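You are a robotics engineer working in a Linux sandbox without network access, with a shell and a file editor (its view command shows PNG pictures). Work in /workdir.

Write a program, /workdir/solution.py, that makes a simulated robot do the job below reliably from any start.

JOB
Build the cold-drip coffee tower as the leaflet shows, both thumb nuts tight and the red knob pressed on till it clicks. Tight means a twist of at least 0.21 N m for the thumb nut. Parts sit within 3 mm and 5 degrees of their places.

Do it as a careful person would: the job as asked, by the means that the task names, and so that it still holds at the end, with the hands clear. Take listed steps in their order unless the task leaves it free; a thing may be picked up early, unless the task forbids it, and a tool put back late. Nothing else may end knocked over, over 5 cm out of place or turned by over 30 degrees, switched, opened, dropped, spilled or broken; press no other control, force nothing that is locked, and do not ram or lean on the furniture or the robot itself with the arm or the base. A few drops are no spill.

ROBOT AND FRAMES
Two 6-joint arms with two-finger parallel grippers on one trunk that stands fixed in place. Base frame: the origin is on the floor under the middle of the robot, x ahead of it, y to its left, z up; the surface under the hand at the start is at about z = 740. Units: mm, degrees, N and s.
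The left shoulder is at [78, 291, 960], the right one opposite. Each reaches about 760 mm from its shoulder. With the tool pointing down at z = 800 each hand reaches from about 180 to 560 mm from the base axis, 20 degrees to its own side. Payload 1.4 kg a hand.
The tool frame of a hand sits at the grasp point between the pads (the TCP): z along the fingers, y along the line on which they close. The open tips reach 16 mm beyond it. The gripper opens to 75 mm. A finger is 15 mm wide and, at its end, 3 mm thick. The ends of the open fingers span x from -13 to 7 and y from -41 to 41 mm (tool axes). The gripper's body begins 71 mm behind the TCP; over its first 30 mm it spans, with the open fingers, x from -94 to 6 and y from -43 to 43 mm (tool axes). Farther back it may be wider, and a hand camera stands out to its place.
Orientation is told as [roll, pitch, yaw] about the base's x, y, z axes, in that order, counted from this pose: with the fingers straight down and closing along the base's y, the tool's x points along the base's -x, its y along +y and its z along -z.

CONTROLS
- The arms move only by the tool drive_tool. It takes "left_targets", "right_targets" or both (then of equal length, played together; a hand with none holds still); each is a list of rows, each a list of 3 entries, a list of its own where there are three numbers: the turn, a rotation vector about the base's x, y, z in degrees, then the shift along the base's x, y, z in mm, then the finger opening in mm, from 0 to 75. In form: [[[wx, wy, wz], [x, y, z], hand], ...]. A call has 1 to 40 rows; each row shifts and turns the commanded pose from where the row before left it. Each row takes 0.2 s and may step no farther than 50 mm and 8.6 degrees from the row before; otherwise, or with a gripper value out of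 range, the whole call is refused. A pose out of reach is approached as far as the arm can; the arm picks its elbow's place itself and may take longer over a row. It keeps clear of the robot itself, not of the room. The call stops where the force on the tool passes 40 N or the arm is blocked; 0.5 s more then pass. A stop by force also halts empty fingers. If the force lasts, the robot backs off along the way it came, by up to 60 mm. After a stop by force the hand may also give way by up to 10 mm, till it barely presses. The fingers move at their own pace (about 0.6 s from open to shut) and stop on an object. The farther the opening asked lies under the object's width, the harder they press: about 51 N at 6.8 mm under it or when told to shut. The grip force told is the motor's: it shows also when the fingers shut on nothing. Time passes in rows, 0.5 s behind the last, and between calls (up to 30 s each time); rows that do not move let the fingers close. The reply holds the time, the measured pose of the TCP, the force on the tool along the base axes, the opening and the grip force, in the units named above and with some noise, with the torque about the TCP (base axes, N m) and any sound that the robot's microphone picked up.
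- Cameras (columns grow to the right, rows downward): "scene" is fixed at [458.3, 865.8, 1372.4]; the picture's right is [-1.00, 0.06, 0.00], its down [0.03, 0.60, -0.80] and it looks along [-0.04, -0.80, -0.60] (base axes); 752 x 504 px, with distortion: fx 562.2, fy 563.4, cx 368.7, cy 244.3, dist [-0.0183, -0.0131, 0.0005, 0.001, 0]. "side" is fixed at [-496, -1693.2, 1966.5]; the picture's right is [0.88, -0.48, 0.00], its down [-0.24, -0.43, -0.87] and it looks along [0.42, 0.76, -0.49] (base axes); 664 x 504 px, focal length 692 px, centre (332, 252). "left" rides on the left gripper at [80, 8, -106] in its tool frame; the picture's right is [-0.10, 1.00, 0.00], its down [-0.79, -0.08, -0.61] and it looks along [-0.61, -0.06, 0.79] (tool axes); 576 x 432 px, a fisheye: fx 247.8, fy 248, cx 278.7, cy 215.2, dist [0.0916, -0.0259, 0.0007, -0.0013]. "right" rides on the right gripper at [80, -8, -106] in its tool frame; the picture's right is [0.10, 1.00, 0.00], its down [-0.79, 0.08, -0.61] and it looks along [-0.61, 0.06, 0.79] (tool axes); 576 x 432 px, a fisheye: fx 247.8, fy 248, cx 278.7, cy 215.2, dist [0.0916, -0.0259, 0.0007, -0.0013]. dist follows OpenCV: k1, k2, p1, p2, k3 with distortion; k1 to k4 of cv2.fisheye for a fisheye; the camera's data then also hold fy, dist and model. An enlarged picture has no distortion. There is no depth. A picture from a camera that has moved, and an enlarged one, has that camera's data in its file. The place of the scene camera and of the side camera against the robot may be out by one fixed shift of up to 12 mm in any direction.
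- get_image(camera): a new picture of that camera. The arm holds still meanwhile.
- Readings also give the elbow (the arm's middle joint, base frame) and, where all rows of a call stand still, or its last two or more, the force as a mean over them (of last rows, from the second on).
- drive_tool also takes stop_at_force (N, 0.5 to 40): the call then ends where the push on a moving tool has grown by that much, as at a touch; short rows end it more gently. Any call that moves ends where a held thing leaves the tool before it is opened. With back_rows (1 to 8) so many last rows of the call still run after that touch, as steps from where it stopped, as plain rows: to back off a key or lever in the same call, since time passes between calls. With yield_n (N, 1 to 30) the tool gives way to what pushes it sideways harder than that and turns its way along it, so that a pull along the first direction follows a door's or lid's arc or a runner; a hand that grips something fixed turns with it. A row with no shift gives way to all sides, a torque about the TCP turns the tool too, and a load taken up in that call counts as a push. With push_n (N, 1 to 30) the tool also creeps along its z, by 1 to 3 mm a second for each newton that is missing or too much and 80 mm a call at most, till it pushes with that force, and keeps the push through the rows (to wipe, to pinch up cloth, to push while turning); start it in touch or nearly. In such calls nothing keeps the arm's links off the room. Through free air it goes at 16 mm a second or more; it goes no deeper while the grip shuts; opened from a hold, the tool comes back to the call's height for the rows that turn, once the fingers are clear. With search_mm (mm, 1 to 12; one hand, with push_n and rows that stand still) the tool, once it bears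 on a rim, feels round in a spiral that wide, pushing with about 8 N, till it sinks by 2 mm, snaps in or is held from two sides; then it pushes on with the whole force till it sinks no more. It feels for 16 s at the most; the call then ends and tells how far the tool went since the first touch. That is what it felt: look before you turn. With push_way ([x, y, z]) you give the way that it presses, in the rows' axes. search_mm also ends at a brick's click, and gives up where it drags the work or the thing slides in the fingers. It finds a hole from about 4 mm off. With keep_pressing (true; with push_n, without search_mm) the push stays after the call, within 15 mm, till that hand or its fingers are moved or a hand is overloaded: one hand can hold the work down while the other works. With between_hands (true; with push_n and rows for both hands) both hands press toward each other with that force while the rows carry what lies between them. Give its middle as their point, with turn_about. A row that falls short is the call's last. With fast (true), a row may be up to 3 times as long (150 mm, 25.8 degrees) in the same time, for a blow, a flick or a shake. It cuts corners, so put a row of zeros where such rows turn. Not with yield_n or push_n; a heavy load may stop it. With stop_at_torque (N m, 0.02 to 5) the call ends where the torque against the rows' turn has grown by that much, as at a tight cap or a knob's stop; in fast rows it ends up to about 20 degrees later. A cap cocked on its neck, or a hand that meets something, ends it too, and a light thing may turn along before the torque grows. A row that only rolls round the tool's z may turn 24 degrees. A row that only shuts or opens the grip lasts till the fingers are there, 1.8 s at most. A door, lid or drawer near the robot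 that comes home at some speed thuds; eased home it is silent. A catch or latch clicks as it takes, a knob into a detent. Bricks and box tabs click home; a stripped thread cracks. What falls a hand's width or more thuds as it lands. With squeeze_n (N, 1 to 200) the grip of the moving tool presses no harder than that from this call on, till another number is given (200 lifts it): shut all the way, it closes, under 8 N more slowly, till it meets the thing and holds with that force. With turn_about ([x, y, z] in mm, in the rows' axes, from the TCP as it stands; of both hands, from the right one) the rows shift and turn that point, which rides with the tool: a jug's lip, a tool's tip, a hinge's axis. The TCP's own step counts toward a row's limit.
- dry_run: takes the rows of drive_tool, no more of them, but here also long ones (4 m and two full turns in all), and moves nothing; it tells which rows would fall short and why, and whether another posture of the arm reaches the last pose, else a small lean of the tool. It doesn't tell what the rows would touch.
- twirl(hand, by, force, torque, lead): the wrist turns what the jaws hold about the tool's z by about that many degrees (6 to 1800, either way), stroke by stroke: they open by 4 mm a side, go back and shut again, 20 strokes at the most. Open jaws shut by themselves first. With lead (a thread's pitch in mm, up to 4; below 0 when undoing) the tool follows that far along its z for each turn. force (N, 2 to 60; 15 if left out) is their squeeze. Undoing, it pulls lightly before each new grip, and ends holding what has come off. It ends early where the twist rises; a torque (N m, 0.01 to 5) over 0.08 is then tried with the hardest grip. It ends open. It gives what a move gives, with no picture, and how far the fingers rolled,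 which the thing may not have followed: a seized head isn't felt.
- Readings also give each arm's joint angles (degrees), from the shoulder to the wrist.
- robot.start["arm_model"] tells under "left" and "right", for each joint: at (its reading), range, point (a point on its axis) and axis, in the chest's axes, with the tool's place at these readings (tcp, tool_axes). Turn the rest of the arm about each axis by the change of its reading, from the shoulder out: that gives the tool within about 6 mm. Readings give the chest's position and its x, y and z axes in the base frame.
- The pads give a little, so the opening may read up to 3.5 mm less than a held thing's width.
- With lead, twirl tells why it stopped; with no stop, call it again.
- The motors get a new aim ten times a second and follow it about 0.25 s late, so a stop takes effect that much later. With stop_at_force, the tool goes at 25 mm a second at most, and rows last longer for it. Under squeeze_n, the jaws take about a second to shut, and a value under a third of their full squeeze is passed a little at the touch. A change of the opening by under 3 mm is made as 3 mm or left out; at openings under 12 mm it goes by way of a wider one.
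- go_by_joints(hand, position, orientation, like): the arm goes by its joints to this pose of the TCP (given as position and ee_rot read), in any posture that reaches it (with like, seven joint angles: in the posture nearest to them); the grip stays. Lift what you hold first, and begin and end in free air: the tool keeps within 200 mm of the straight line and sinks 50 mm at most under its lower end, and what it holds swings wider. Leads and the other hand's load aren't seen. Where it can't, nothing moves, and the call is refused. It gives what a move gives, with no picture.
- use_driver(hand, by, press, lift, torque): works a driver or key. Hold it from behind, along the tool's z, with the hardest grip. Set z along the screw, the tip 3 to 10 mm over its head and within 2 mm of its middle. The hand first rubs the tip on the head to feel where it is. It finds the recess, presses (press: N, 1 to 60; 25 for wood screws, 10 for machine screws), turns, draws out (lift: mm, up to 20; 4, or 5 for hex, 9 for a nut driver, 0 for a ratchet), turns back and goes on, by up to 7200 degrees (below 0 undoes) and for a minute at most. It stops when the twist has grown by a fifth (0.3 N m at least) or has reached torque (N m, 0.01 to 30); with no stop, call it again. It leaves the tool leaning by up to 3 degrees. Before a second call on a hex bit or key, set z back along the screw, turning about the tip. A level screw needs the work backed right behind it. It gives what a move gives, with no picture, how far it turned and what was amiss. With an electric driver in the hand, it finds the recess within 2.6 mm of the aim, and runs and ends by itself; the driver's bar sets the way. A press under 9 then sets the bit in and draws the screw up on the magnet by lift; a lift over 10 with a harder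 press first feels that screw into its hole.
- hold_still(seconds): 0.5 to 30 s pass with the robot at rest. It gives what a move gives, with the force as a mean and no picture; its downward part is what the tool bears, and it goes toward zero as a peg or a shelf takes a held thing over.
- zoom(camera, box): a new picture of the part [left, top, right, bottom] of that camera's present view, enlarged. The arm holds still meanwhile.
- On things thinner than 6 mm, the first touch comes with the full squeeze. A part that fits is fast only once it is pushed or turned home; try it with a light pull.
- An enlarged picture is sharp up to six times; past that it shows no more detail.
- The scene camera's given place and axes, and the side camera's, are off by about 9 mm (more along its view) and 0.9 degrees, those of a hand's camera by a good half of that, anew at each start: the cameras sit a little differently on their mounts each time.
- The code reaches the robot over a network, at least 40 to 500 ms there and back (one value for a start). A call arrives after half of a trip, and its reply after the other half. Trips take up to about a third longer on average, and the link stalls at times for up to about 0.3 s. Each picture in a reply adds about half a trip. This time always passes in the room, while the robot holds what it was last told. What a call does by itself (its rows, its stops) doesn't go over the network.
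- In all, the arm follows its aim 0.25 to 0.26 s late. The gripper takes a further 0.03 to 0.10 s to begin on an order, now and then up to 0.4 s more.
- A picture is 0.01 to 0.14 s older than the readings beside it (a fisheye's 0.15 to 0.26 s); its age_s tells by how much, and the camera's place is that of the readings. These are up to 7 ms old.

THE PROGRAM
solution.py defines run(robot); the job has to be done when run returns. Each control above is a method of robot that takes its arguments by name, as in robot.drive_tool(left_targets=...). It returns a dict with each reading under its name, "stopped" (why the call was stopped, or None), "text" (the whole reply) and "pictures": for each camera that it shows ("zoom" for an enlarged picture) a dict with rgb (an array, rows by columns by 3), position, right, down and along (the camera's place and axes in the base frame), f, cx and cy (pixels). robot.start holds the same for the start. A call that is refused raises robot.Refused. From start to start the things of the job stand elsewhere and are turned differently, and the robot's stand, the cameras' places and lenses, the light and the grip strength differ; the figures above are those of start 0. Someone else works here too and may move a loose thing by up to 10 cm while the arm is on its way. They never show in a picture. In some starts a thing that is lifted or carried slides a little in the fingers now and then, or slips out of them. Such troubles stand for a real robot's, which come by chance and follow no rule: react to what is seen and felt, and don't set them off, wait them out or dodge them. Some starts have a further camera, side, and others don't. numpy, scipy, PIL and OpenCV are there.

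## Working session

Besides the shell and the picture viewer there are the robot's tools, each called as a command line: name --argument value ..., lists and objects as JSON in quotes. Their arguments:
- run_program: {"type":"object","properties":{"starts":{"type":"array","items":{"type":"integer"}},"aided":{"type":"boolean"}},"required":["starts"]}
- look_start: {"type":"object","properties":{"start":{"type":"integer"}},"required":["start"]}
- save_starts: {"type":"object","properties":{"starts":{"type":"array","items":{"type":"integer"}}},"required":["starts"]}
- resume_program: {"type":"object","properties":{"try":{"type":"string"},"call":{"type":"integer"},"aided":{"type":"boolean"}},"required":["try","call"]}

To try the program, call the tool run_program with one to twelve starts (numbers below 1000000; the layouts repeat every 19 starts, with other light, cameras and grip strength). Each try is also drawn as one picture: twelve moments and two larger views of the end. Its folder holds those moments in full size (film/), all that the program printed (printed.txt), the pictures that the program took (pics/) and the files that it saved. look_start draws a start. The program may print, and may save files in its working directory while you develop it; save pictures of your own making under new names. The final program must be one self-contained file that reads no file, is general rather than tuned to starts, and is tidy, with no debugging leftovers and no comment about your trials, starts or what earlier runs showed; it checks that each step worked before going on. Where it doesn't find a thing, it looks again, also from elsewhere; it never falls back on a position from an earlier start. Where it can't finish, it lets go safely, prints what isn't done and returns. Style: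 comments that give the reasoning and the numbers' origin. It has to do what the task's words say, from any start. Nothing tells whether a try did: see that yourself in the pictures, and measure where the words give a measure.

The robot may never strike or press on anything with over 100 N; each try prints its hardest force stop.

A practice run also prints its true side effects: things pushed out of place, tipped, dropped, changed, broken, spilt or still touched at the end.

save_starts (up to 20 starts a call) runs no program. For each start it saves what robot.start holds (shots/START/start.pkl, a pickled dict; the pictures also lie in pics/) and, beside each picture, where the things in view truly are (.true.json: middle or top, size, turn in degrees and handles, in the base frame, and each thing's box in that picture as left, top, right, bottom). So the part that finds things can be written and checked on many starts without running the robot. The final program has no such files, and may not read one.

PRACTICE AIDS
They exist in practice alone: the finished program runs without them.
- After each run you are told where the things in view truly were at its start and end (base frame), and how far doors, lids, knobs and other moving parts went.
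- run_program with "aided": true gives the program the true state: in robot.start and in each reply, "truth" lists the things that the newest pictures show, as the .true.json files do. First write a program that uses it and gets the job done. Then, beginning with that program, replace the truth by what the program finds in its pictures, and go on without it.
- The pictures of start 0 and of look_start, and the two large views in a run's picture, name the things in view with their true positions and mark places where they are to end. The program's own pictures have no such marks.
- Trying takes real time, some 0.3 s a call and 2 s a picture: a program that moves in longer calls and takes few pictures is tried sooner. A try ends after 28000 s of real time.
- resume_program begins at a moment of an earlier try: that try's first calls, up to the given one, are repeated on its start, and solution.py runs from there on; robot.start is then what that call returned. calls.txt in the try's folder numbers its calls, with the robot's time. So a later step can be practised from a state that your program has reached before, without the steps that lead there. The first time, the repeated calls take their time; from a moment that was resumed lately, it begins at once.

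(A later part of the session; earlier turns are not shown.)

```bash
cd /workdir; cat dev/src/50_arm.py dev/src/60_room.py
```

```text
# ---------------------------------------------------------------------------
# The arms
# ---------------------------------------------------------------------------

class Arm:
    """One arm. Its methods take and give true poses; only read and aim are as the motors tell.

    The true joint angles differ from the read ones by an offset, a part that grows with
    the angle (sag), and play that changes as the joint moves; and the arm's foot sits
    shifted and leaning. The belief holds all four.
    """

    MIDDLE = np.array([0, 10, 100, 40, 0, 0])               # angles of a usual working posture
    SAG = np.array([0, 0.25, 0, -0.25, -0.4, 0])            # degrees per radian that gravity adds, as measured
    PLAY = np.array([0.15, 0.15, 0.15, 0.3, 0.3, 0.3])      # what the other errors leave unexplained

    def __init__(self, cell, side):
        start, belief = cell.robot.start, cell.belief
        self.cell, self.side, self.sign = cell, side, 1 if side == "left" else -1
        self.chain = Chain(start["arm_model"][side], start["chest position"])
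        self.offset, self.sag = belief.add([0.8, 1, 0.8, 2.5, 2.5, 3.5]), belief.add([0.25] * 6)
        self.play, self.mount = belief.add(self.PLAY), belief.add([9, 4, 2.5, 0.4, 1.2])
        self.angles = self.chain.angles(self.chain.start)[0]
        self.note(start)
        self.aim, self.opening, self.held, self.grip = self.read, OPEN, None, None
        self.camera = Camera(self, start["pictures"][side])
        self.fingers = Frame(belief)
        self.fingers.put(self, np.eye(4), [0.1, 0.1, 0.1, 0.05, 0.05, 0.05])

    def note(self, reply):
        roll, pitch, yaw = reply[self.side + "_ee_rot"]
        R = rot((0, 0, yaw)) @ rot((0, pitch, 0)) @ rot((roll, 0, 0)) @ DOWN
        self.note_pose(pose(reply[self.side + "_position"], R))
        self.width, self.twist = reply[self.side + "_grip_width"], reply[self.side + "_torque"][2]
        self.force = np.array(reply.get(self.side + "_mean force", reply[self.side + "_contact_force"]))

    def note_pose(self, read):
        angles = self.chain.angles(read)[0]
        self.cell.belief.fade(self.play, np.exp(-np.abs(angles - self.angles) / 15), self.PLAY)
        self.read, self.angles = read, angles

    def error(self, angles, mean):
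        return mean[self.offset] + mean[self.play] + (self.SAG + mean[self.sag]) * np.radians(angles - self.MIDDLE)

    def footing(self, mean):
        """Where the mount's errors carry the arm as a whole."""
        return nudged(pose(self.chain.foot), np.r_[mean[self.mount], 0]) @ pose(-self.chain.foot)

    def tool(self, angles, mean=None):
        mean = self.cell.belief.mean if mean is None else mean
        return self.footing(mean) @ self.chain.tool(angles + self.error(angles, mean))

    def pose(self, mean=None):
        return self.tool(self.angles, mean)

    def slots(self):
        return np.r_[self.offset, self.sag, self.play, self.mount]

    def solve(self, T):
        """The angles, as they would be read, that bring the tool truly to T."""
        mean = self.cell.belief.mean
        true = self.chain.angles(inverse(self.footing(mean)) @ T)[0]
        return true - self.error(true - self.error(true, mean), mean)

    def leeway(self, angles):
        """Degrees to the nearest joint limit. Under 15 degrees of bend the elbow counts as stretched."""
        return min((angles - self.chain.low).min(), (self.chain.high - angles).min(), angles[2] - 15)

    def rows(self, path):
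        """Rows that take the aim through these read poses."""
        rows = []
        for T in path:
            turn, shift = rotvec(T[:3, :3] @ self.aim[:3, :3].T), T[:3, 3] - self.aim[:3, 3]
            rows.append([turn.tolist(), shift.tolist(), float(self.opening)])
            self.aim = T
        return rows

    def line(self, T, step=25):
        """Read poses on the straight way from the aim to the true pose T."""
        return between(self.aim, self.chain.tool(self.solve(T)), step, 6)

    def go(self, T, step=25, rest=2, **options):
        return self.cell.drive({self: self.line(T, step)}, rest, **options)

    def trust(self):
        """Count further moves from where the tool is, which takes out the soft joints' droop."""
        self.aim = self.read

    def settle(self, T, within=1.5, tries=3):
        """Bring the tool to T in free air. Friction leaves each try about a millimetre off."""
        for _ in range(tries):
            distance, angle = gap(self.pose(), T)
            if distance < within and angle < within:
                return
            self.trust()
            self.go(T)

    def nudge(self, shift, point=None, **options):
        """Shift a point that rides with the tool by the first three joints alone.

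        The wrist sticks over its first 0.6 degrees, which would spoil a small move by 2 mm.
        """
        point = np.zeros(3) if point is None else carry(inverse(self.pose()), point)
        angles, steps = self.chain.angles(self.aim)[0], np.eye(6)[:3]
        slopes = [carry(self.chain.tool(angles + step), point) - carry(self.aim, point) for step in 0.01 * steps]
        angles += 0.01 * np.linalg.solve(np.transpose(slopes), shift) @ steps
        return self.cell.drive({self: between(self.aim, self.chain.tool(angles), 3, 6)}, **options)

    def jaws(self, opening, **options):
        self.opening = opening
        return self.cell.drive({self: [self.aim]}, 2, **options)

    def vantage(self, target, heading, dip, distance):
        """The tool pose from which the hand's camera looks at the target along this heading and dip.

        The sight line runs 18 degrees off the tool's z, clear of the fingertips at 33.
        """
        R = attitude(heading, 72 - dip)
        eye = target - distance * rot((0, 0, heading)) @ rot((0, dip, 0))[:, 0]
        return pose(eye - R @ self.camera.relative()[:3, 3], R)

    def bearing(self, point):
        """The heading along which the arm reaches straight out to the point."""
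        return np.degrees(np.arctan2(*(point[:2] - self.chain.foot[:2])[::-1]))

    def balls(self, T=None, opening=None):
        """Hand and links as the other arm has to avoid them, with the controller's own margin."""
        T = self.pose() if T is None else T
        hand = hand_balls(self.opening if opening is None else opening)
        return np.vstack([np.c_[carry(T, hand[:, :3]), hand[:, 3] + 12],
                          self.chain.balls(self.chain.angles(T)[0]) + (0, 0, 0, 12)])


# ---------------------------------------------------------------------------
# Keeping clear. The controller guards only the robot itself, so every move is
# checked against the things on the table.
# ---------------------------------------------------------------------------

class Room:
    """What one arm has to keep clear of, as things stand now."""

    MARGIN = 18     # a moving tool trails its aim and cuts corners by about a centimetre

    def __init__(self, arm, ignore=(), alone=False):
        self.arm, cell = arm, arm.cell
        self.hulls = cell.fixtures
        things = [body for body in cell.things() if body not in ignore and body.parent is not arm]
        balls = [body.balls() for body in things] + [np.array([(0, 0, 0, 0)])]
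        if not alone:
            balls.append(cell.other(arm).balls())
        self.balls = np.vstack(balls)

    def clearance(self, T, opening=None, load=None):
        """The least gap between the arm at T and anything else; load gives balls in tool axes."""
        opening = self.arm.opening if opening is None else opening
        links = self.arm.chain.balls(self.arm.chain.angles(T)[0])
        near = np.vstack([self.balls, links[:4]])
        near = np.c_[carry(inverse(T), near[:, :3]), near[:, 3]]
        near = near[np.linalg.norm(near[:, :3] - (0, 0, -50), axis=1) < 220 + near[:, 3]]
        gaps = [(hull.distance(near[:, :3] - (0, y, 0)) - near[:, 3]).min(initial=60)
                for hull, y in hand_solids(opening)]
        gaps.append(ball_gap(links[2:], self.balls))
        own = hand_balls(opening)
        if load is not None:
            gaps.append(ball_gap(load, near))
            own = np.vstack([own, load])
        own = np.vstack([np.c_[carry(T, own[:, :3]), own[:, 3]], links[5:]])
        gaps += [(hull.distance(own[:, :3]) - own[:, 3]).min() for hull in self.hulls]
        return min(*gaps, (own[:, 2] - own[:, 3]).min() - TABLE)

    def rate(self, poses, opening=None, load=None):
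        """The least clearance over these poses, or minus infinity if the arm cannot reach one."""
        if any(self.arm.leeway(self.arm.solve(T)) < 4 for T in poses):
            return -np.inf
        return min(self.clearance(T, opening, load) for T in poses)

    def route(self, goal):
        """Joint angles from here to the goal's, found on a road map that is checked only where used."""
        arm = self.arm
        load = arm.held.balls(arm.held.relative()) if arm.held else None
        ends = np.array([arm.angles, goal])
        weight = np.array([6, 5, 5, 4, 3, 2])       # about the mm that a degree of each joint moves the hand

        def spare(angles):
            """Clearance beyond what is asked, which is less than the margin only near a tight end."""
            away = np.maximum(np.linalg.norm((ends - angles) * weight, axis=1) - 100, 0)
            asked = np.min(tight + 0.2 * away, initial=self.MARGIN)
            return self.clearance(arm.tool(angles), load=load) - asked

        def free(a, b):
            count = int(np.linalg.norm((b - a) * weight) / 15) + 2
            return all(spare(angles) > 0 for angles in chance.permutation(np.linspace(a, b, count)))

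        tight = np.array([self.clearance(arm.tool(angles), load=load) - 1.5 for angles in ends])
        chance = np.random.default_rng(0)
        nodes, checked = list(ends), {}
        lifts = [arm.solve(shifted(T, way * length)) for T in map(arm.tool, ends)
                 for way in (np.array([0, 0, 1]), -T[:3, 2]) for length in (40, 90, 160)]
        for count in (0, 0, 60, 200):
            guesses = [ends[0] + chance.random() * (ends[1] - ends[0]) + chance.normal((0, -12, 0, 0, 0, 0), 20)
                       for _ in range(count)] or lifts * bool(checked)
            nodes += [angles for angles in guesses if arm.leeway(angles) > 4 and spare(angles) > 0]
            cost = cdist(np.array(nodes) * weight, np.array(nodes) * weight) + 40
            for _ in range(80):
                for (i, j), passable in checked.items():
                    cost[i, j] = cost[j, i] = cost[i, j] if passable else np.inf
                length, before = dijkstra(cost, indices=1, return_predecessors=True)
                if np.isinf(length[0]):
                    break
                way = [0]
                while way[-1] != 1:
                    way.append(before[way[-1]])
                for i, j in itertools.pairwise(way):
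                    if (i, j) not in checked:
                        checked[i, j] = free(nodes[i], nodes[j])
                    if not checked[i, j]:
                        break
                else:
                    return [nodes[i] for i in way]
        return None


def ball_gap(these, those):
    return (cdist(these[:, :3], those[:, :3]) - these[:, 3:] - those[:, 3]).min(initial=60)


# ---------------------------------------------------------------------------
# The robot as a whole
# ---------------------------------------------------------------------------

class Cell:
    """The robot with its cameras, and what is known of the things round it."""

    def __init__(self, robot):
        self.robot, self.belief = robot, Belief()
        self.arms = [Arm(self, "left"), Arm(self, "right")]
        self.bounds = self.site = None
        self.sounds = []
        self.bodies = {name: Body(self.belief, name) for name in ("leaflet", "rack", "base", *STEPS)}
        # The robot's platform, mast and arm columns, with the 20 mm that its controller keeps from them.
        self.fixtures = [Hull(rectangle(-120, 180, -450, 450, 700, 870)), Hull(rectangle(-100, 0, -50, 50, 850, 1600))]
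        self.fixtures += [Hull(np.vstack([ring(65, z) for z in (850, 1020)]) + (60, y, 0)) for y in (-300, 300)]

    def other(self, arm):
        return self.arms[arm is self.arms[0]]

    def things(self):
        """The bodies whose place is known."""
        return [body for body in self.bodies.values() if body.rest is not None]

    def rename(self, body, name):
        """Swap the names of two equal parts."""
        twin = self.bodies[name]
        twin.name, body.name = body.name, name
        self.bodies.update({twin.name: twin, name: body})

    def tower(self):
        """The base and the parts that are on it."""
        def root(body):
            return root(body.parent) if isinstance(body.parent, Body) else body

        return [body for body in self.things() if root(body).kind == "base"]

    def on_top(self, points, margin=0):
        """Which points (x, y) lie on this job's part of the work top, by a margin."""
        near, foot, right, left = self.bounds
        x, y = points[..., 0], points[..., 1]
        far = np.where(y > left - 520 + margin, foot + 195, foot)
        return np.min([x - near, far - x, y - right, left - y], axis=0) > margin

    def call(self, control, **arguments):
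        reply = getattr(self.robot, control)(**arguments)
        self.sounds.append(str(reply.get("heard", "")))
        return reply

    def drive(self, paths, rest=2, **options):
        """Take arms along lists of read poses. The wrist needs two still rows to come to rest."""
        count = max(map(len, paths.values())) + rest
        for first in range(0, count, 40):
            steps = range(first, min(first + 40, count))
            targets = {arm.side + "_targets": arm.rows([path[min(i, len(path) - 1)] for i in steps])
                       for arm, path in paths.items()}
            reply = self.call("drive_tool", **targets, **options)
            for arm in self.arms:
                arm.note(reply)
            if reply["stopped"]:
                for arm in paths:
                    arm.trust()
                break
        return reply

    def travel(self, arm, T):
        """Take the arm to T round everything in the way. Returns False if there is no such way."""
        route = Room(arm).route(arm.solve(T))
        if route is None:
            return False
        arm.trust()
        path, last = [arm.aim], arm.chain.tool(route[-1])
        for a, b in itertools.pairwise(route):
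            fine = [arm.chain.tool(angles) for angles in np.linspace(a, b, int(np.abs(b - a).max()) + 2)]
            for here, following in itertools.pairwise(fine):
                # Rows are short near both ends, where things are close and the tool must not swing out.
                pace = np.clip(min(gap(end, following)[0] for end in (path[0], last)) / 100, 0.35, 1)
                if (np.array(gap(path[-1], following)) > (36 * pace, 7.5)).any():
                    path.append(here)
            path.append(fine[-1])
        reply = self.drive({arm: path[1:]}, rest=3)
        if reply["stopped"]:
            raise Trouble(f"the {arm.side} arm was stopped on its way: {reply['stopped']}")
        return True

    def picture(self, arm, box=None):
        """A new view by the arm's camera: its whole picture, or a part of it enlarged."""
        if box is None:
            picture = self.call("get_image", camera=arm.side)["pictures"][arm.side]
        else:
            picture = self.call("zoom", camera=arm.side, box=box)["pictures"]["zoom"]
        arm.note_pose(camera_pose(picture) @ inverse(arm.camera.rest))
        return View(arm.camera, picture, {each: each.read for each in self.arms})

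    def closeup(self, arm, points):
        box = arm.camera.box(points)
        return self.picture(arm, box) if box else None

    def recall(self, reads):
        """Think of the arms as standing where they did for an earlier view."""
        for arm, read in reads.items():
            arm.note_pose(read)

    def hidden(self, points, eye, owner, but=None, fingers=True):
        """Which points something hides from the owner's camera. Solids are swollen, as their places are unsure."""
        solids = [(body.shape, body.pose(), 0.8) for body in self.things() if body is not but
                  and balls_hide(np.r_[body.middle(), body.shape.extent][None], points, eye).any()]
        solids.append((self.fixtures[0], np.eye(4), -10))
        hidden = np.zeros(len(points), bool)
        for arm in self.arms:
            T, foreign = arm.pose(), arm is not owner
            if (foreign or fingers) and balls_hide(np.r_[carry(T, (-20, 0, -80)), 150][None], points, eye).any():
                solids += [(hull, T @ pose((0, y, 0)), 1 + 2 * foreign) for hull, y in hand_solids(arm.width, foreign)]
            if foreign:
                hidden |= balls_hide(arm.chain.balls(arm.chain.angles(T)[0]), points, eye)
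        for solid, T, swell in solids:
            back = inverse(T)
            hidden |= solid.hides(carry(back, points), carry(back, eye), swell)
        return hidden

    def compare(self, view, body, riders=()):
        """Fit the body in the view, as one piece with its riders. Returns None if too little can show there."""
        def seen(mean):
            return inverse(view.camera.pose(mean)) @ body.pose(mean)

        T, owner, eye = seen(self.belief.mean), view.camera.parent, view.camera.pose()[:3, 3]
        step = np.clip(5 * np.linalg.norm(T[:3, 3]) / view.lens.focal[0], 1, 4)     # points about 5 pixels apart
        edges = []
        for part in (body, *riders):
            points, ways = part.shape.edges(carry(inverse(part.pose()), eye), step)
            rest = inverse(body.pose()) @ part.pose()
            keep = view.lens.shows(carry(T @ rest, points))
            if keep.any() and part is not owner.fingers:
                keep[keep] = ~self.hidden(carry(part.pose(), points[keep]), eye, owner, part)
            edges.append((carry(rest, points), ways @ rest[:3, :3].T, keep))
        points, ways, keep = map(np.concatenate, zip(*edges))
        if keep.sum() < 15:
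            return None
        slopes = self.belief.slopes(seen, np.union1d(view.camera.slots(), body.slots()))
        return Fit(*view.fit(T, slopes @ self.belief.cov @ slopes.T, points[keep], ways[keep]), slopes, keep.mean())

    def measure(self, view, body, least=0.6, most=5.0, riders=()):
        """Let the belief take the body's fit in the view, if that is good and credible."""
        fit = self.compare(view, body, riders) if view else None
        if fit is None or fit.quality < least or fit.surprise > most:
            return False
        self.belief.update(fit.slopes, fit.information, fit.pull)
        return True


def balls_hide(balls, points, eye):
    way = eye - points
    toward = balls[:, None, :3] - points
    share = np.clip((toward * way).sum(axis=2) / (way * way).sum(axis=1), 0, 1)
    return (np.linalg.norm(toward - share[..., None] * way, axis=2) < balls[:, 3:]).any(axis=0)
```

```bash
cd /workdir; cat dev/src/65_survey.py dev/src/70_plan.py
```

```text
# ---------------------------------------------------------------------------
# The first look round: calibrate the cameras and arms, and find everything
# ---------------------------------------------------------------------------

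# Where the left hand stops (x, y, z, heading, tilt); the right one mirrors it. The fingertips
# stay 50 mm over the rods' tops, and the pictures cover the top from its front edge to the wall.
STOPS = [(280, 170, 1030, -15, 8), (390, 150, 1060, 0, 20), (450, 220, 1050, 0, 38), (370, 400, 1050, 0, 20),
         (270, 400, 1030, -20, 6)]
ON_TABLE = np.array([1, 1, 0.02, 0.01, 0.01, 1])    # a standing thing is free only to slide and turn


def calibrate_fingers(cell, arm):
    """Measure where the camera really sits against the fingers."""
    arm.fingers.shape = fingers_shape(arm.width)
    tips = [(x, side * (arm.width / 2 + 16), z) for x, z in ((6, 28), (0, -25)) for side in (1, -1)]
    view = cell.closeup(arm, carry(arm.pose(), tips))
    return cell.measure(view, arm.fingers, least=0.7)


def tour(cell):
    """Take each hand round its stops. Returns per stop the whole picture and two enlarged ones."""
    stops = []
    for x, y, z, heading, tilt in STOPS:
        for arm in cell.arms:
            arm.trust()
        cell.drive({arm: between(arm.aim, pose((x, arm.sign * y, z), attitude(arm.sign * heading, tilt)), 30, 6)
                    for arm in cell.arms}, rest=3)
        for arm in cell.arms:
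            middle = int(arm.camera.lens.centre[0])     # the picture's upper part is clear of the fingers
            stops.append([cell.picture(arm, box) for box in
                          (None, [middle - 175, 0, middle + 10, 185], [middle - 10, 0, middle + 175, 185])])
    return stops


def calibrate_arms(cell, stops):
    """Find the base, and learn the joints' errors from how it looks at the stops."""
    base, guesses = cell.bodies["base"], []
    for whole, *_ in stops:
        cell.recall(whole.reads)
        search = Search(["base"], 220, 680, -260, 260)
        search.add(whole)
        guesses += [(*candidate, search, whole) for candidate in search.candidates("base")[:1]]
    for _, x, y, search, first in sorted(guesses, key=lambda guess: -guess[0])[:5]:
        cell.recall(first.reads)
        base.put(None, search.stand(base.shape, x, y), ON_TABLE * (25, 25, 1, 1, 1, 5))
        fit = cell.compare(first, base)
        if fit and fit.quality > 0.65 and fit.share > 0.5:
            break
    else:
        raise Trouble("the base is not in sight")
    # The better a stop shows the base, the sooner it comes, so that the poor ones meet a tight guess.
    for _, _, _, _, whole in [(0, 0, 0, 0, first)] + sorted(guesses, key=lambda guess: -guess[0]):
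        cell.recall(whole.reads)
        cell.measure(whole, base)


def credit(cell, body, views):
    """How well the body fits the views where it is now thought to stand, from 0 to 1."""
    qualities = []
    for view in views:
        cell.recall(view.reads)
        if view.lens.shows(carry(inverse(view.camera.pose()), body.middle())):
            fit = cell.compare(view, body)
            if fit and fit.share > 0.4:
                qualities.append(fit.quality)
    best = sorted(qualities)[-3:]       # something that is not yet known may hide it in the other views
    return sum(best) / (len(best) + 0.15)


def identify(cell, body, search, views, allowed):
    """Put the body at the candidate that fits best, if any is convincing."""
    for other in cell.things():
        if other is not body and other.parent is None and other.kind != "leaflet":
            allowed = allowed & (other.distance(search.grid) > min(body.shape.radius, 28) - 4)
    rated = []
    candidates = search.candidates(body.kind, allowed, 3)
    for score, x, y in candidates:
        if score > max(0.1, 0.6 * candidates[0][0]):
            T = search.stand(body.shape, x, y)
            body.put(None, T, ON_TABLE * 3)
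            rated.append((score, credit(cell, body, views), T))
    body.rest = None
    score, fit, T = max(rated, key=lambda each: each[0] + 2 * each[1], default=(0, 0, None))
    if score + 2 * fit < 1.4:
        return False
    body.put(None, T, ON_TABLE * 5)
    return True


def identify_rack(cell, search, views, allowed):
    """Put the rack, and what stands on it, at the first of a few candidates where the spacers fit."""
    rack, parts = cell.bodies["rack"], [cell.bodies[name] for name in RACK_SLOTS]
    for _ in range(3):
        _, x, y, yaw = search.rack(allowed)
        rack.put(None, upright(x, y, yaw), ON_TABLE * (4, 4, 1, 1, 1, 2))
        for body in parts:
            body.put(rack, pose((RACK_SLOTS[body.name], 0, 10)), ON_TABLE * 0.7)
        log('rack', x, y, yaw, [round(credit(cell, body, views), 2) for body in parts])
        if np.mean([credit(cell, body, views) for body in parts]) > 0.5:
            return
        allowed = allowed & (rack.distance(search.grid) > 0)
    raise Trouble("the rack with the spacers is not in sight")


def furnish(cell, foot, left):
    """Place the leaflet by the x of its foot and the y of its left end, and with it the room.

    The leaflet stands 400 mm from the top's front edge and 200 mm from the wall. The top ends
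    520 mm to its left, and another job's kit and leaflet begin 70 mm to its right.
    """
    cell.bodies["leaflet"].put(None, upright(foot, left - 210), ON_TABLE * (5, 5, 1, 1, 1, 0.5))
    top_x, top_z = foot + LEAFLET_TOP[0], TABLE + LEAFLET_TOP[1]
    cell.fixtures += [Hull([(x, y, z) for y in (-900, left + 4) for x, z in
                            ((foot - 4, TABLE), (top_x - 4, top_z + 4), (foot + 200, top_z), (foot + 200, TABLE))]),
                      Hull(rectangle(foot + 195, foot + 300, -900, 900, TABLE, 1600)),
                      Hull(rectangle(foot - 400, foot, -900, left - 510, TABLE, TABLE + 90))]
    cell.bounds = (foot - 400, foot, left - 470, left + 520)
    # An upright hand reaches a rod's top only within 370 mm of its arm's swivel, so the tower
    # is built near the robot and across it, with the base 12 mm or more inside the front edge.
    cell.site = upright(max(298, foot - 400 + 62), 0, 90)


def find_all(cell, stops):
    views = [view for _, *enlarged in stops for view in enlarged]
    search = Search([kind for kind in SIGNS if kind != "base"])
    for view in views:
        cell.recall(view.reads)
        search.add(view)
    furnish(cell, *search.leaflet())
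    allowed = cell.on_top(search.grid)
    identify_rack(cell, search, views, allowed)
    # The boldest kinds come first, so that faint ones need not be told from them.
    for name in ("knob", "nut 1", "nut 2", "collar", "lid", "disc", "shelf 1", "shelf 2", "mesh",
                 "reservoir", "cup", "carafe"):
        identify(cell, cell.bodies[name], search, views, allowed)
    for view in views:
        cell.recall(view.reads)
        for body in cell.things():
            if body.kind not in ("leaflet", "rack", "valve"):
                cell.measure(view, body, least=0.65, most=4)




def survey(cell):
    """Calibrate, and find the things on the top. A part that is not found stays without a place."""
    # The hands rise from their start just over the rods. Two openings tell how far the camera is from the fingers.
    for opening in (30, OPEN):
        for arm in cell.arms:
            arm.opening = opening
        cell.drive({arm: between(arm.aim, pose((*arm.aim[:2, 3], 1050), attitude(0, 18)), 20, 6)
                    for arm in cell.arms}, rest=4)
        for arm in cell.arms:
            calibrate_fingers(cell, arm)
    stops = tour(cell)
    reads = {arm: arm.read for arm in cell.arms}
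    calibrate_arms(cell, stops)
    find_all(cell, stops)
    cell.recall(reads)
# ---------------------------------------------------------------------------
# Choosing arm and grip
# ---------------------------------------------------------------------------

class Grip(collections.namedtuple("Grip", "tilt tip pad width offset turn", defaults=((0, 0), None))):
    """A way to hold a standing part between level jaws.

    The fingertips are tip mm over its foot and the pad point (tool axes) is on its axis, or
    offset from it along and across the heading. A turn ties the heading to the part's own.
    """

    def tool(self, part, heading):
        R = attitude(heading, self.tilt)
        place = part[:3, 3] + rot((0, 0, heading)) @ (*self.offset, 0) - R @ self.pad
        place[2] = part[2, 3] + self.tip - min(R[2] @ (6, 0, 16), R[2] @ (-5, 0, 16))
        return pose(place, R)

    def headings(self, part):
        if self.turn is None:
            return np.arange(-135, 136, 15)
        return wrapped(yaw_of(part) + self.turn + np.array([0, 180]))


def grips(tilts, *rest):
    return [Grip(tilt, *rest) for tilt in tilts]


# Grips in order of preference. Tilting the hand lengthens its reach, and the camera under it sets
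# the limit. A long spacer needs 65 degrees for the hand to pass beside the rod; at 25 the hand just
# fits between the rods over a shelf; a nut is turned about the upright hand's axis.
TIPS, PADS = (1.5, 0, 12), (-3, 0, 3)       # pad points for flat parts and for tall ones
GRIPS = {
    "long": grips((68, 74), 73, PADS, 18),
    "short": grips((45, 35, 55, 25, 68), 45, PADS, 18),
    "carafe": grips((25, 15), 60, PADS, 56),
    "cup": grips((45, 55, 35), 44, PADS, 56),
    "reservoir": grips((45, 55, 35, 25), 52, PADS, 56),
    "mesh": grips((24, 32), 19, TIPS, 13),
    "disc": grips((35, 42), 8.5, TIPS, 56),
    "collar": grips((30, 40, 15), 8.5, TIPS, 56),
    "lid": grips((32, 42), 8.5, TIPS, 56),
    "valve": grips((45, 55, 35), 77, (-1, 0, 7), 8),
    "knob": grips((25, 35, 42), 3, TIPS, 24),
    "nut": grips((0,), 4.5, (0, 0, 12), 28),
    "shelf": grips((25,), 2.5, TIPS, 56, (0, 0), 0),
}
# Further grips that only serve to bring a part within reach: flat ones for far parts, and ones that
# lean back for parts close to the robot. A shelf can also be held between its middle hole and one end.
ANY_TILT = (20, 5, 42, 48, -10, -22)
FETCH = {
    "long": grips((50, 35, 20), 73, PADS, 18),
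    "carafe": grips((40, 55, 65, 0, -15), 55, PADS, 56),
    "cup": grips((20, 5, 65, -15), 44, PADS, 56),
    "reservoir": grips((10, 65, -15), 52, PADS, 56),
    "mesh": grips((45, 10, 55, -10, -22), 19, TIPS, 13),
    "disc": grips(ANY_TILT, 8.5, TIPS, 56),
    "collar": grips(ANY_TILT, 8.5, TIPS, 56),
    "lid": grips(ANY_TILT, 8.5, TIPS, 56),
    "knob": grips(ANY_TILT, 3, TIPS, 24),
    "nut": grips(ANY_TILT, 4.5, TIPS, 28),
    "shelf": grips(ANY_TILT, 2.5, TIPS, 56, (0, 0), 0) + grips((42,), 2.5, TIPS, 56, (-40, 0), 0)
    + [Grip(tilt, 2.5, TIPS, 61, (0, side * 49.85), 90) for tilt in ANY_TILT for side in (1, -1)],
}

Plan = collections.namedtuple("Plan", "score arm grip take give")       # take and give are headings


def gaping(grip):
    """The opening with which to come down over a part: 9 mm a side, where the gripper has as much."""
    return min(OPEN, grip.width + 18)


def stance(room, grip, part, rise, opening):
    """The best heading from which to hold a part at this pose and on its way up by rise, with its score.

    Gaps count up to 14 mm. The lowest pose is rated 4 mm up, as the fingertips are meant to come that
    close to what the part stands on. Postures near a joint's limit or with a bent wrist count less.
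    """
    arm, options = room.arm, []
    heights = np.linspace(4, rise, int(rise / 35) + 2)
    for heading in grip.headings(part):
        poses = [raised(grip.tool(part, heading), height) for height in heights]
        angles = np.array([arm.solve(T) for T in (poses[0], poses[-1])])
        leeway = min(map(arm.leeway, angles))
        if leeway > 2:
            ease = -30 / leeway - np.abs(angles[:, 4]).max() / 25 - np.abs(angles[:, 5]).max() / 90
            options.append((ease, heading, poses))
    best = (-np.inf, None)
    for ease, heading, poses in sorted(options, key=lambda option: -option[0]):
        if ease + 14 < best[0]:
            break
        gaps = []
        for T in poses:
            gaps.append(min(room.clearance(T, opening), 14))
            if gaps[-1] < 0.5:
                break
        else:
            best = max(best, (ease + (np.mean(gaps) + min(gaps)) / 2, heading))
    return best


def lift_of(body, grip):
    """How far over its grip the hand waits, and lifts the part: the fingertips clear its top by 25 mm."""
    return max(body.shape.height - grip.tip, 10) + 25


class Planner:
    """Rates the ways to take one part from pose to pose, with the other arm thought out of the way."""

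    def __init__(self, cell, body):
        self.cell, self.body, self.known = cell, body, {}
        self.rooms = [Room(arm, [body], alone=True) for arm in cell.arms]

    def stance(self, room, grip, part, rise):
        key = (room.arm.side, grip, part.tobytes(), rise)
            opening = grip.width + 6 if rise else gaping(grip)
            self.known[key] = stance(room, grip, part, rise or lift_of(self.body, grip), opening)

    def best(self, start, goal, rise=None):
        """The best plan, or None. A rise is given for a place on the tower, and limits the grips."""
        plans, choice = [], GRIPS[self.body.kind] + ([] if rise else FETCH.get(self.body.kind, []))
        for room, (rank, grip) in itertools.product(self.rooms, enumerate(choice)):
            taking, take = self.stance(room, grip, start, None)
            if take is not None:
                giving, give = self.stance(room, grip, goal, rise)
                if give is not None:
                    crossing = max(0, -room.arm.sign * start[1, 3], -room.arm.sign * goal[1, 3]) / 100
                    plans.append(Plan(taking + giving - 0.3 * rank - crossing, room.arm, grip, take, give))
        return max(plans, key=lambda plan: plan.score, default=None)


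def tower_gap(site, points):
    """How far points of the table lie outside the ground that the tower and the low hands round it need."""
    return slab_distance((190, 150), site, points + (20, 0))


def free_spots(cell, body, near, avoid):
    """Poses on the top with room for the body and the fingers round it, roomy ones by the point near first.

    None is on the tower's ground, or within 20 mm of the base at a pose in avoid.
    """
    grid = np.stack(np.meshgrid(np.arange(240, 581, 20.0), np.arange(-460, 461, 20.0)), axis=-1).reshape(-1, 2)
    others = [other for other in cell.things() if other is not body and other.parent is None and other.kind != "leaflet"]
    spots = []
    for yaw in (90, 60, 120, 30, 150, 0) if body.shape.slab else (0,):
        points = grid[:, None] + carry(upright(0, 0, yaw), body.shape.balls[:, :3])[:, :2]
        room = np.min([other.distance(points).min(axis=1) for other in others], axis=0)
        free = (room > 14) & (tower_gap(cell.site, points) > 10).all(axis=1) & cell.on_top(points, 20).all(axis=1)
        for T in avoid:
            free &= (slab_distance(SHAPES["base"].slab, T, points) > 20).all(axis=1)
        cost = np.linalg.norm((grid - near) / (1, 1.5), axis=1) - 3 * np.minimum(room, 45)
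        spots += [(cost[i], upright(*grid[i], yaw)) for i in np.flatnonzero(free)]
    return [T for _, T in sorted(spots, key=lambda spot: spot[0])]


def fetch_plan(planner, avoid, finish):
    """A plan and a goal to bring the body to a free spot; finish, if given, has to find a plan from there."""
    start, rated = planner.body.pose(), []
    near = (420, 0 if finish else np.clip(start[1, 3], -200, 200))
    for order, goal in enumerate(free_spots(planner.cell, planner.body, near, avoid)[:300]):
        onward = finish(goal) if finish else Plan(0, *[None] * 4)
        plan = onward and planner.best(start, goal)
        if plan:
            rated.append((plan.score + onward.score - 0.1 * order, plan, goal))
            if len(rated) == 8:
                break
    return max(rated, key=lambda each: each[0], default=(0, None, None))[1:]


def base_way(cell):
    """Poses that take the base to its site, turning it early or late so as to meet the fewest parts.

    Returns them, and the parts that have to give way first.
    """
    start, options = cell.bodies["base"].pose(), []
    turn = wrapped(yaw_of(cell.site) - yaw_of(start), 180)
    share = np.linspace(0, 1, int(max(gap(start, cell.site)[0] / 8, abs(turn) / 3)) + 2)
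    for first, last in ((0, 1), (0.4, 1), (0, 0.6), (0.8, 1)):
        way = [upright(*(start + s * (cell.site - start))[:2, 3],
                       yaw_of(start) + turn * np.clip((s - first) / (last - first), 0, 1)) for s in share]
        cost, parts = 0, []
        for body in cell.things():
            if body.parent is None and body.kind != "base":
                points = carry(body.pose(), np.linspace((0, -210, 0), (0, 210, 0)) if body.kind == "leaflet"
                               else body.shape.balls[:, :3])[:, :2]
                gaps = [slab_distance(SHAPES["base"].slab, T, points).min() for T in way]
                shortfall = min(14, gaps[0] - 1) - min(gaps)
                if body.kind in ("leaflet", "rack"):
                    cost += max(shortfall, 0)
                elif shortfall > 0 or tower_gap(cell.site, points).min() <= 0:
                    cost, parts = cost + 1, parts + [body]
        options.append((cost, way, parts))
    return min(options, key=lambda option: option[0])[1:]


def rod_holds(cell, way):
    """Per arm, the tool poses that hold one of the base's rods all along its way, or None.

    The base is too heavy for one hand and would swivel in it. The rods are held above its centre
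    of gravity, and they turn between the pads, so each hand may keep to its own best heading.
    """
    base, options = cell.bodies["base"], []
    checks = [*range(0, len(way) - 1, 4), len(way) - 1]
    for arm in cell.arms:
        x = ROD * arm.sign * np.sign(way[-1][1, 0])
        rods, room = [T @ pose((x, 0, 0)) for T in way], Room(arm, [base], alone=True)
        others, rated = room.balls, []
        for tilt, first, last in itertools.product((60, 45, 75), (0, -25, 25), (0, -20, 20)):
            poses = [Grip(tilt, 180, PADS, 8).tool(rod, arm.bearing(rod[:3, 3]) + bend)
                     for rod, bend in zip(rods, np.linspace(first, last, len(rods)))]
            gaps = [25]
            for i in checks:
                balls = base.balls(way[i])
                room.balls = np.vstack([others, balls[np.abs(base.shape.balls[:, 0] - x) > 1]])
                gaps.append(room.rate([poses[i]], 30))
                if gaps[-1] < 5:
                    break
            else:
                rated.append((min(gaps) - (abs(first) + abs(last) + abs(tilt - 60)) / 10, poses))
        options.append(sorted(rated, key=lambda each: -each[0]))
    left, right = cell.arms
    for (_, lefts), (_, rights) in sorted(itertools.product(*options), key=lambda pair: -pair[0][0] - pair[1][0]):
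        if all(ball_gap(left.balls(lefts[i], 30), right.balls(rights[i], 30)) > 5 for i in checks):
            return {left: lefts, right: rights}
    return None
```

```bash
cd /workdir; cat dev/src/75_hands.py
```

```text
# ---------------------------------------------------------------------------
# Getting about, and looking
# ---------------------------------------------------------------------------

def park(arm):
    """Take the arm high up on its own side."""
    for x, y, z in ((290, 400, 1040), (260, 450, 1050), (380, 420, 1060), (300, 300, 1100)):
        place = np.array([x, arm.sign * y, z])
        T = pose(place, attitude(arm.bearing(place), 30))
        if gap(arm.pose(), T)[0] < 30 or (Room(arm).rate([T]) > 15 and arm.cell.travel(arm, T)):
            return


def bring(arm, T, *later):
    """Take the arm to T. The other arm makes way for that, and for the later poses."""
    other = arm.cell.other(arm)
    if min(ball_gap(arm.balls(each), other.balls()) for each in (T, *later)) < 15:
        park(other)
    if not arm.cell.travel(arm, T):
        park(other)
        if not arm.cell.travel(arm, T):
            raise Trouble(f"the {arm.side} arm finds no way")


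def watch(arm, points, busy=(), distances=(210, 280, 360), dips=(12, 28, 45)):
    """Take the arm to where its camera has a clear view of the points. Returns whether it got there.

    The other hand will pass through the busy poses. Its own camera tells little along its line
    of sight, so this one should look across that line.
    """
    cell, target = arm.cell, points.mean(axis=0)
    worker, room = cell.other(arm), Room(arm)
    room.balls = np.vstack([room.balls] + [worker.balls(T) for T in busy])
    sight = unit((target - worker.camera.pose()[:3, 3])[:2])
    poses = [arm.vantage(target, arm.bearing(target) + turn, dip, distance)
             for turn in range(-60, 61, 15) for dip in dips for distance in distances]
    here, options = arm.pose(), []
    for T in [here, *poses]:
        camera = T @ arm.camera.relative()
        eye, angles = camera[:3, 3], arm.solve(T)
        # The fingers fill the view from 30 degrees off the tool's z on.
        local = (target - eye) @ T[:3, :3]
        if arm.leeway(angles) > 6 and -0.5 < local[0] / local[2] < 0.1 and abs(local[1]) < 0.4 * local[2]:
            across = np.sqrt(1 - (sight @ unit((target - eye)[:2])) ** 2) if busy else 0
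            score = 5 * across - np.linalg.norm(target - eye) / 70 - abs(angles[4]) / 60 + 0.7 * (T is here)
            options.append((score + 10 * (1 - cell.hidden(points, eye, arm, fingers=False).mean()), T))
    options = (T for _, T in sorted(options, key=lambda option: -option[0]) if room.clearance(T) > 14)
    return any(T is here or cell.travel(arm, T) for T in itertools.islice(options, 5))


def confirm(arm, body, doubt=3):
    """Measure afresh a thing that rests on the table or the rack. Returns False if it is not about there."""
    cell = arm.cell
    view = cell.closeup(arm, body.bounds(15))
    for shift in (doubt, 10):
        (body.parent or body).doubt(shift, shift / 2)
        if cell.measure(view, body, least=0.6):
            return True
    return False


def seek(cell, body):
    """Look for a thing round its last known place, from several sides, and then all over the top."""
    spots = [(x, y) for x in (480, 290, 650) for y in (-100, 100, -300, 300, -490, 490)]
    body.lose()
    if body.last is not None:
        spots = [body.last] * 2 + sorted(spots, key=lambda spot: np.linalg.norm(spot - body.last))
    for count, (x, y) in enumerate(spots):
        search = Search([body.kind], x - 150, x + 150, y - 150, y + 150)
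        allowed, points = cell.on_top(search.grid), ring(130, TABLE + 20) + (x, y, 0)
        arm = cell.arms[int(y < 0)]
        if allowed.mean() > 0.1 and watch(arm, points, distances=(330, 400), dips=(65, 75) if count % 2 else (45, 55)):
            view = cell.closeup(arm, points)
            search.add(view)
            if identify(cell, body, search, [view], allowed) and cell.measure(view, body):
                log('found', body.name, body.pose()[:3, 3])
                return
            body.rest = None
    raise Trouble(f"the {body.kind} is not to be found")


# ---------------------------------------------------------------------------
# Taking and setting down
# ---------------------------------------------------------------------------

SQUEEZE = 40    # N; ample for parts of 100 g at most
HARDEST = 200   # lifts the limit on the squeeze
GUARD = 14      # N; a careful move ends at this push, which is just over the joints' friction


def holding(arm):
    """Whether the jaws stand at the held part's width; the pads give by up to 3.5 mm."""
    return -5 < arm.width - arm.grip.width < 2.5


def take(arm, body, grip, heading):
    """Grip a standing part and lift it clear."""
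    cell, planned, lift = arm.cell, body.pose(), lift_of(body, grip)

    def facing():
        return heading + (grip.turn is not None) * wrapped(yaw_of(body.pose()) - yaw_of(planned), 180)

    def over(height):
        return raised(grip.tool(body.pose(), facing()), height)

    bring(arm, over(lift), over(0))
    arm.jaws(gaping(grip))
    if not confirm(arm, body):
        seek(cell, body)
    if gap(planned, body.pose())[0] > 15:
        raise Trouble(f"the {body.kind} has been moved")
    arm.settle(over(lift), within=3)
    arm.trust()
    if arm.go(over(8), stop_at_force=GUARD)["stopped"] or not confirm(arm, body, 1):
        arm.go(over(lift))
        raise Trouble(f"the fingers did not get round the {body.kind}")
    arm.settle(over(8))
    for _ in range(3):
        miss = over(0)[:3, 3] - arm.pose()[:3, 3]
        log('take miss', miss)
        if np.linalg.norm(miss) < 1.2:
            break
        arm.nudge(miss)
    slip = twist_between(arm.pose(), over(0))
    arm.grip = grip
    arm.jaws(0, squeeze_n=SQUEEZE)
    log('closed', arm.width, slip)
    if not holding(arm):
        arm.jaws(gaping(grip))
        arm.go(over(lift))
        raise Trouble(f"the fingers did not close well on the {body.kind}")
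    # The jaws centre the part and square it. A round one counts as turned to the hand's heading.
    part = body.pose() if body.shape.slab else pose(body.pose()[:3, 3], rot((0, 0, heading)))
    in_hand = nudged(np.eye(4), slip * (1, 0, 1, 0, 1, 0)) @ inverse(over(0)) @ part
    arm.held = body
    body.put(arm, in_hand, [0.25, 0.25, 0.25, 0.4, 0.4, 0.4])
    body.doubt_grip(1, 1.5)
    arm.trust()
    arm.go(raised(arm.pose(), lift), step=10)
    check_hold(arm)


def check_hold(arm):
    """Raise Trouble if the held part has left the fingers."""
    if not holding(arm):
        body, arm.held = arm.held, None
        log('SLIP', body.name, body.pose()[:3, 3], arm.width)
        body.lose()
        raise Trouble(f"the {body.kind} slipped out of the fingers")


def release(arm, parent, rest, sigma, rise):
    """Open by a little, leave the part at this rest, and lift the hand off the way it came down."""
    body, arm.held = arm.held, None
    arm.jaws(min(OPEN, arm.grip.width + (4 if body.kind == "carafe" else 7)))      # the rods leave little room
    body.put(parent, rest, sigma)
    arm.trust()
    arm.go(raised(arm.pose(), rise), step=10, rest=0)


def set_down(arm, goal, heading):
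    """Stand the held part on the table."""
    body, lift = arm.held, lift_of(arm.held, arm.grip)
    part = goal if body.shape.slab else pose(goal[:3, 3], rot((0, 0, heading)))
    if body.shape.slab:
        part = min((part @ upright(0, 0, turn, 0) for turn in (0, 180)),
                   key=lambda T: gap(T @ inverse(body.relative()), arm.grip.tool(goal, heading))[1])

    def over(height):
        return raised(part, height) @ inverse(body.relative())

    bring(arm, over(lift), over(0))
    check_hold(arm)
    body.doubt_grip(2, 3)
    arm.cell.measure(arm.cell.closeup(arm, body.bounds(10)), body)
    arm.settle(over(lift), within=3)
    arm.trust()
    arm.go(over(8), step=12)
    arm.settle(over(8))
    arm.nudge((0, 0, -11), stop_at_force=6)
    log('set down at', body.pose()[:3, 3], lean_of(body.pose()))
    T = body.pose()
    release(arm, None, upright(*T[:2, 3], yaw_of(T)), ON_TABLE * 2, lift)
    if not confirm(arm, body):
        seek(arm.cell, body)


def put_aside(arm):
    """Stand the held part on a free spot, where it can be gripped afresh."""
    body, grip = arm.held, arm.grip
    room = Room(arm, [body], alone=True)
    for goal in free_spots(arm.cell, body, (420, arm.sign * 120), ()):
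        heading = stance(room, grip, goal, lift_of(body, grip), gaping(grip))[1]
        if heading is not None:
            return set_down(arm, goal, heading)
    raise Trouble(f"there is no room to put the {body.kind} down")


def relocate(cell, body, avoid=(), finish=None):
    """Move a part to a free spot."""
    plan, goal = fetch_plan(Planner(cell, body), avoid, finish)
    if plan is None:
        raise Trouble(f"the {body.kind} cannot be moved from where it is")
    log('relocate', body.name, body.pose()[:2, 3], goal[:2, 3], yaw_of(goal), plan.score, plan.arm.side, plan[2:])
    take(plan.arm, body, plan.grip, plan.take)
    set_down(plan.arm, goal, plan.give)


# ---------------------------------------------------------------------------
# Bringing the base to its site
# ---------------------------------------------------------------------------

def at_site(cell):
    T = cell.bodies["base"].pose()
    return (np.abs(T[:2, 3] - cell.site[:2, 3]) < 12).all() and abs(wrapped(yaw_of(T) - yaw_of(cell.site), 180)) < 6


def move_base(cell):
    """Clear the base's way, take it by both rods and skim it over the top, so that it cannot fall."""
    base = cell.bodies["base"]
    while (found := base_way(cell))[1]:
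        way, parts = found
        relocate(cell, max(parts, key=lambda body: body.shape.height), way)
    holds = rod_holds(cell, found[0])
    if holds is None:
        raise Trouble("the base is out of reach")

    def both(poses, **options):
        for arm in cell.arms:
            arm.trust()
        return cell.drive({arm: [arm.chain.tool(arm.solve(T)) for T in poses(arm)] for arm in cell.arms}, **options)

    def behind(T):
        """30 mm back from the rod, level."""
        return shifted(T, -30 * unit(T[:3, 2] * (1, 1, 0)))

    planned = base.pose()
    for arm in cell.arms:
        arm.opening = 34
        bring(arm, behind(holds[arm][0]))
    for arm in cell.arms:
        if not confirm(arm, base):
            seek(cell, base)
    if gap(planned, base.pose())[0] > 15:
        raise Trouble("the base has been moved")
    change = base.pose() @ inverse(planned)
    for _ in range(2):
        both(lambda arm: between(arm.pose(), change @ holds[arm][0], 10, 6))
    for arm in cell.arms:
        cell.measure(cell.closeup(arm, carry(arm.pose(), ring(40, 0))), base)
    change = base.pose() @ inverse(planned)
    for arm in cell.arms:
        arm.settle(change @ holds[arm][0])
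        arm.opening = 0
    cell.drive({arm: [arm.aim] for arm in cell.arms}, rest=6, squeeze_n=20)
    log('rods', [arm.width for arm in cell.arms])
    if all(3 < arm.width < 11 for arm in cell.arms):
        # The load pulls each hand down by 4 mm, so 8 mm up just takes the weight off the top.
        count = len(found[0])
        paths = {arm: [shifted(T, (change @ poses[0] - poses[0])[:3, 3] * (1 - i / (count - 1)))
                       for i, T in enumerate(poses)] for arm, poses in holds.items()}
        both(lambda arm: [raised(T, 8) for T in paths[arm][:1] + paths[arm]] + [raised(paths[arm][-1], z)
                                                                                 for z in (8, 5, 2, 0)])
        rods = [carry(arm.pose(), PADS)[:2] for arm in cell.arms]
        x, y = rods[0] - rods[1]
        log('moved', rods, [arm.width for arm in cell.arms])
        base.put(None, upright(*np.mean(rods, axis=0), np.degrees(np.arctan2(y, x))), ON_TABLE * (4, 4, 1, 1, 1, 3))
    for arm in cell.arms:
        arm.opening = 34
    cell.drive({arm: [arm.aim] for arm in cell.arms})
    both(lambda arm: between(arm.pose(), behind(arm.pose()), 10, 6))
    for arm in cell.arms:
        if not confirm(arm, base, 1):
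            seek(cell, base)
```

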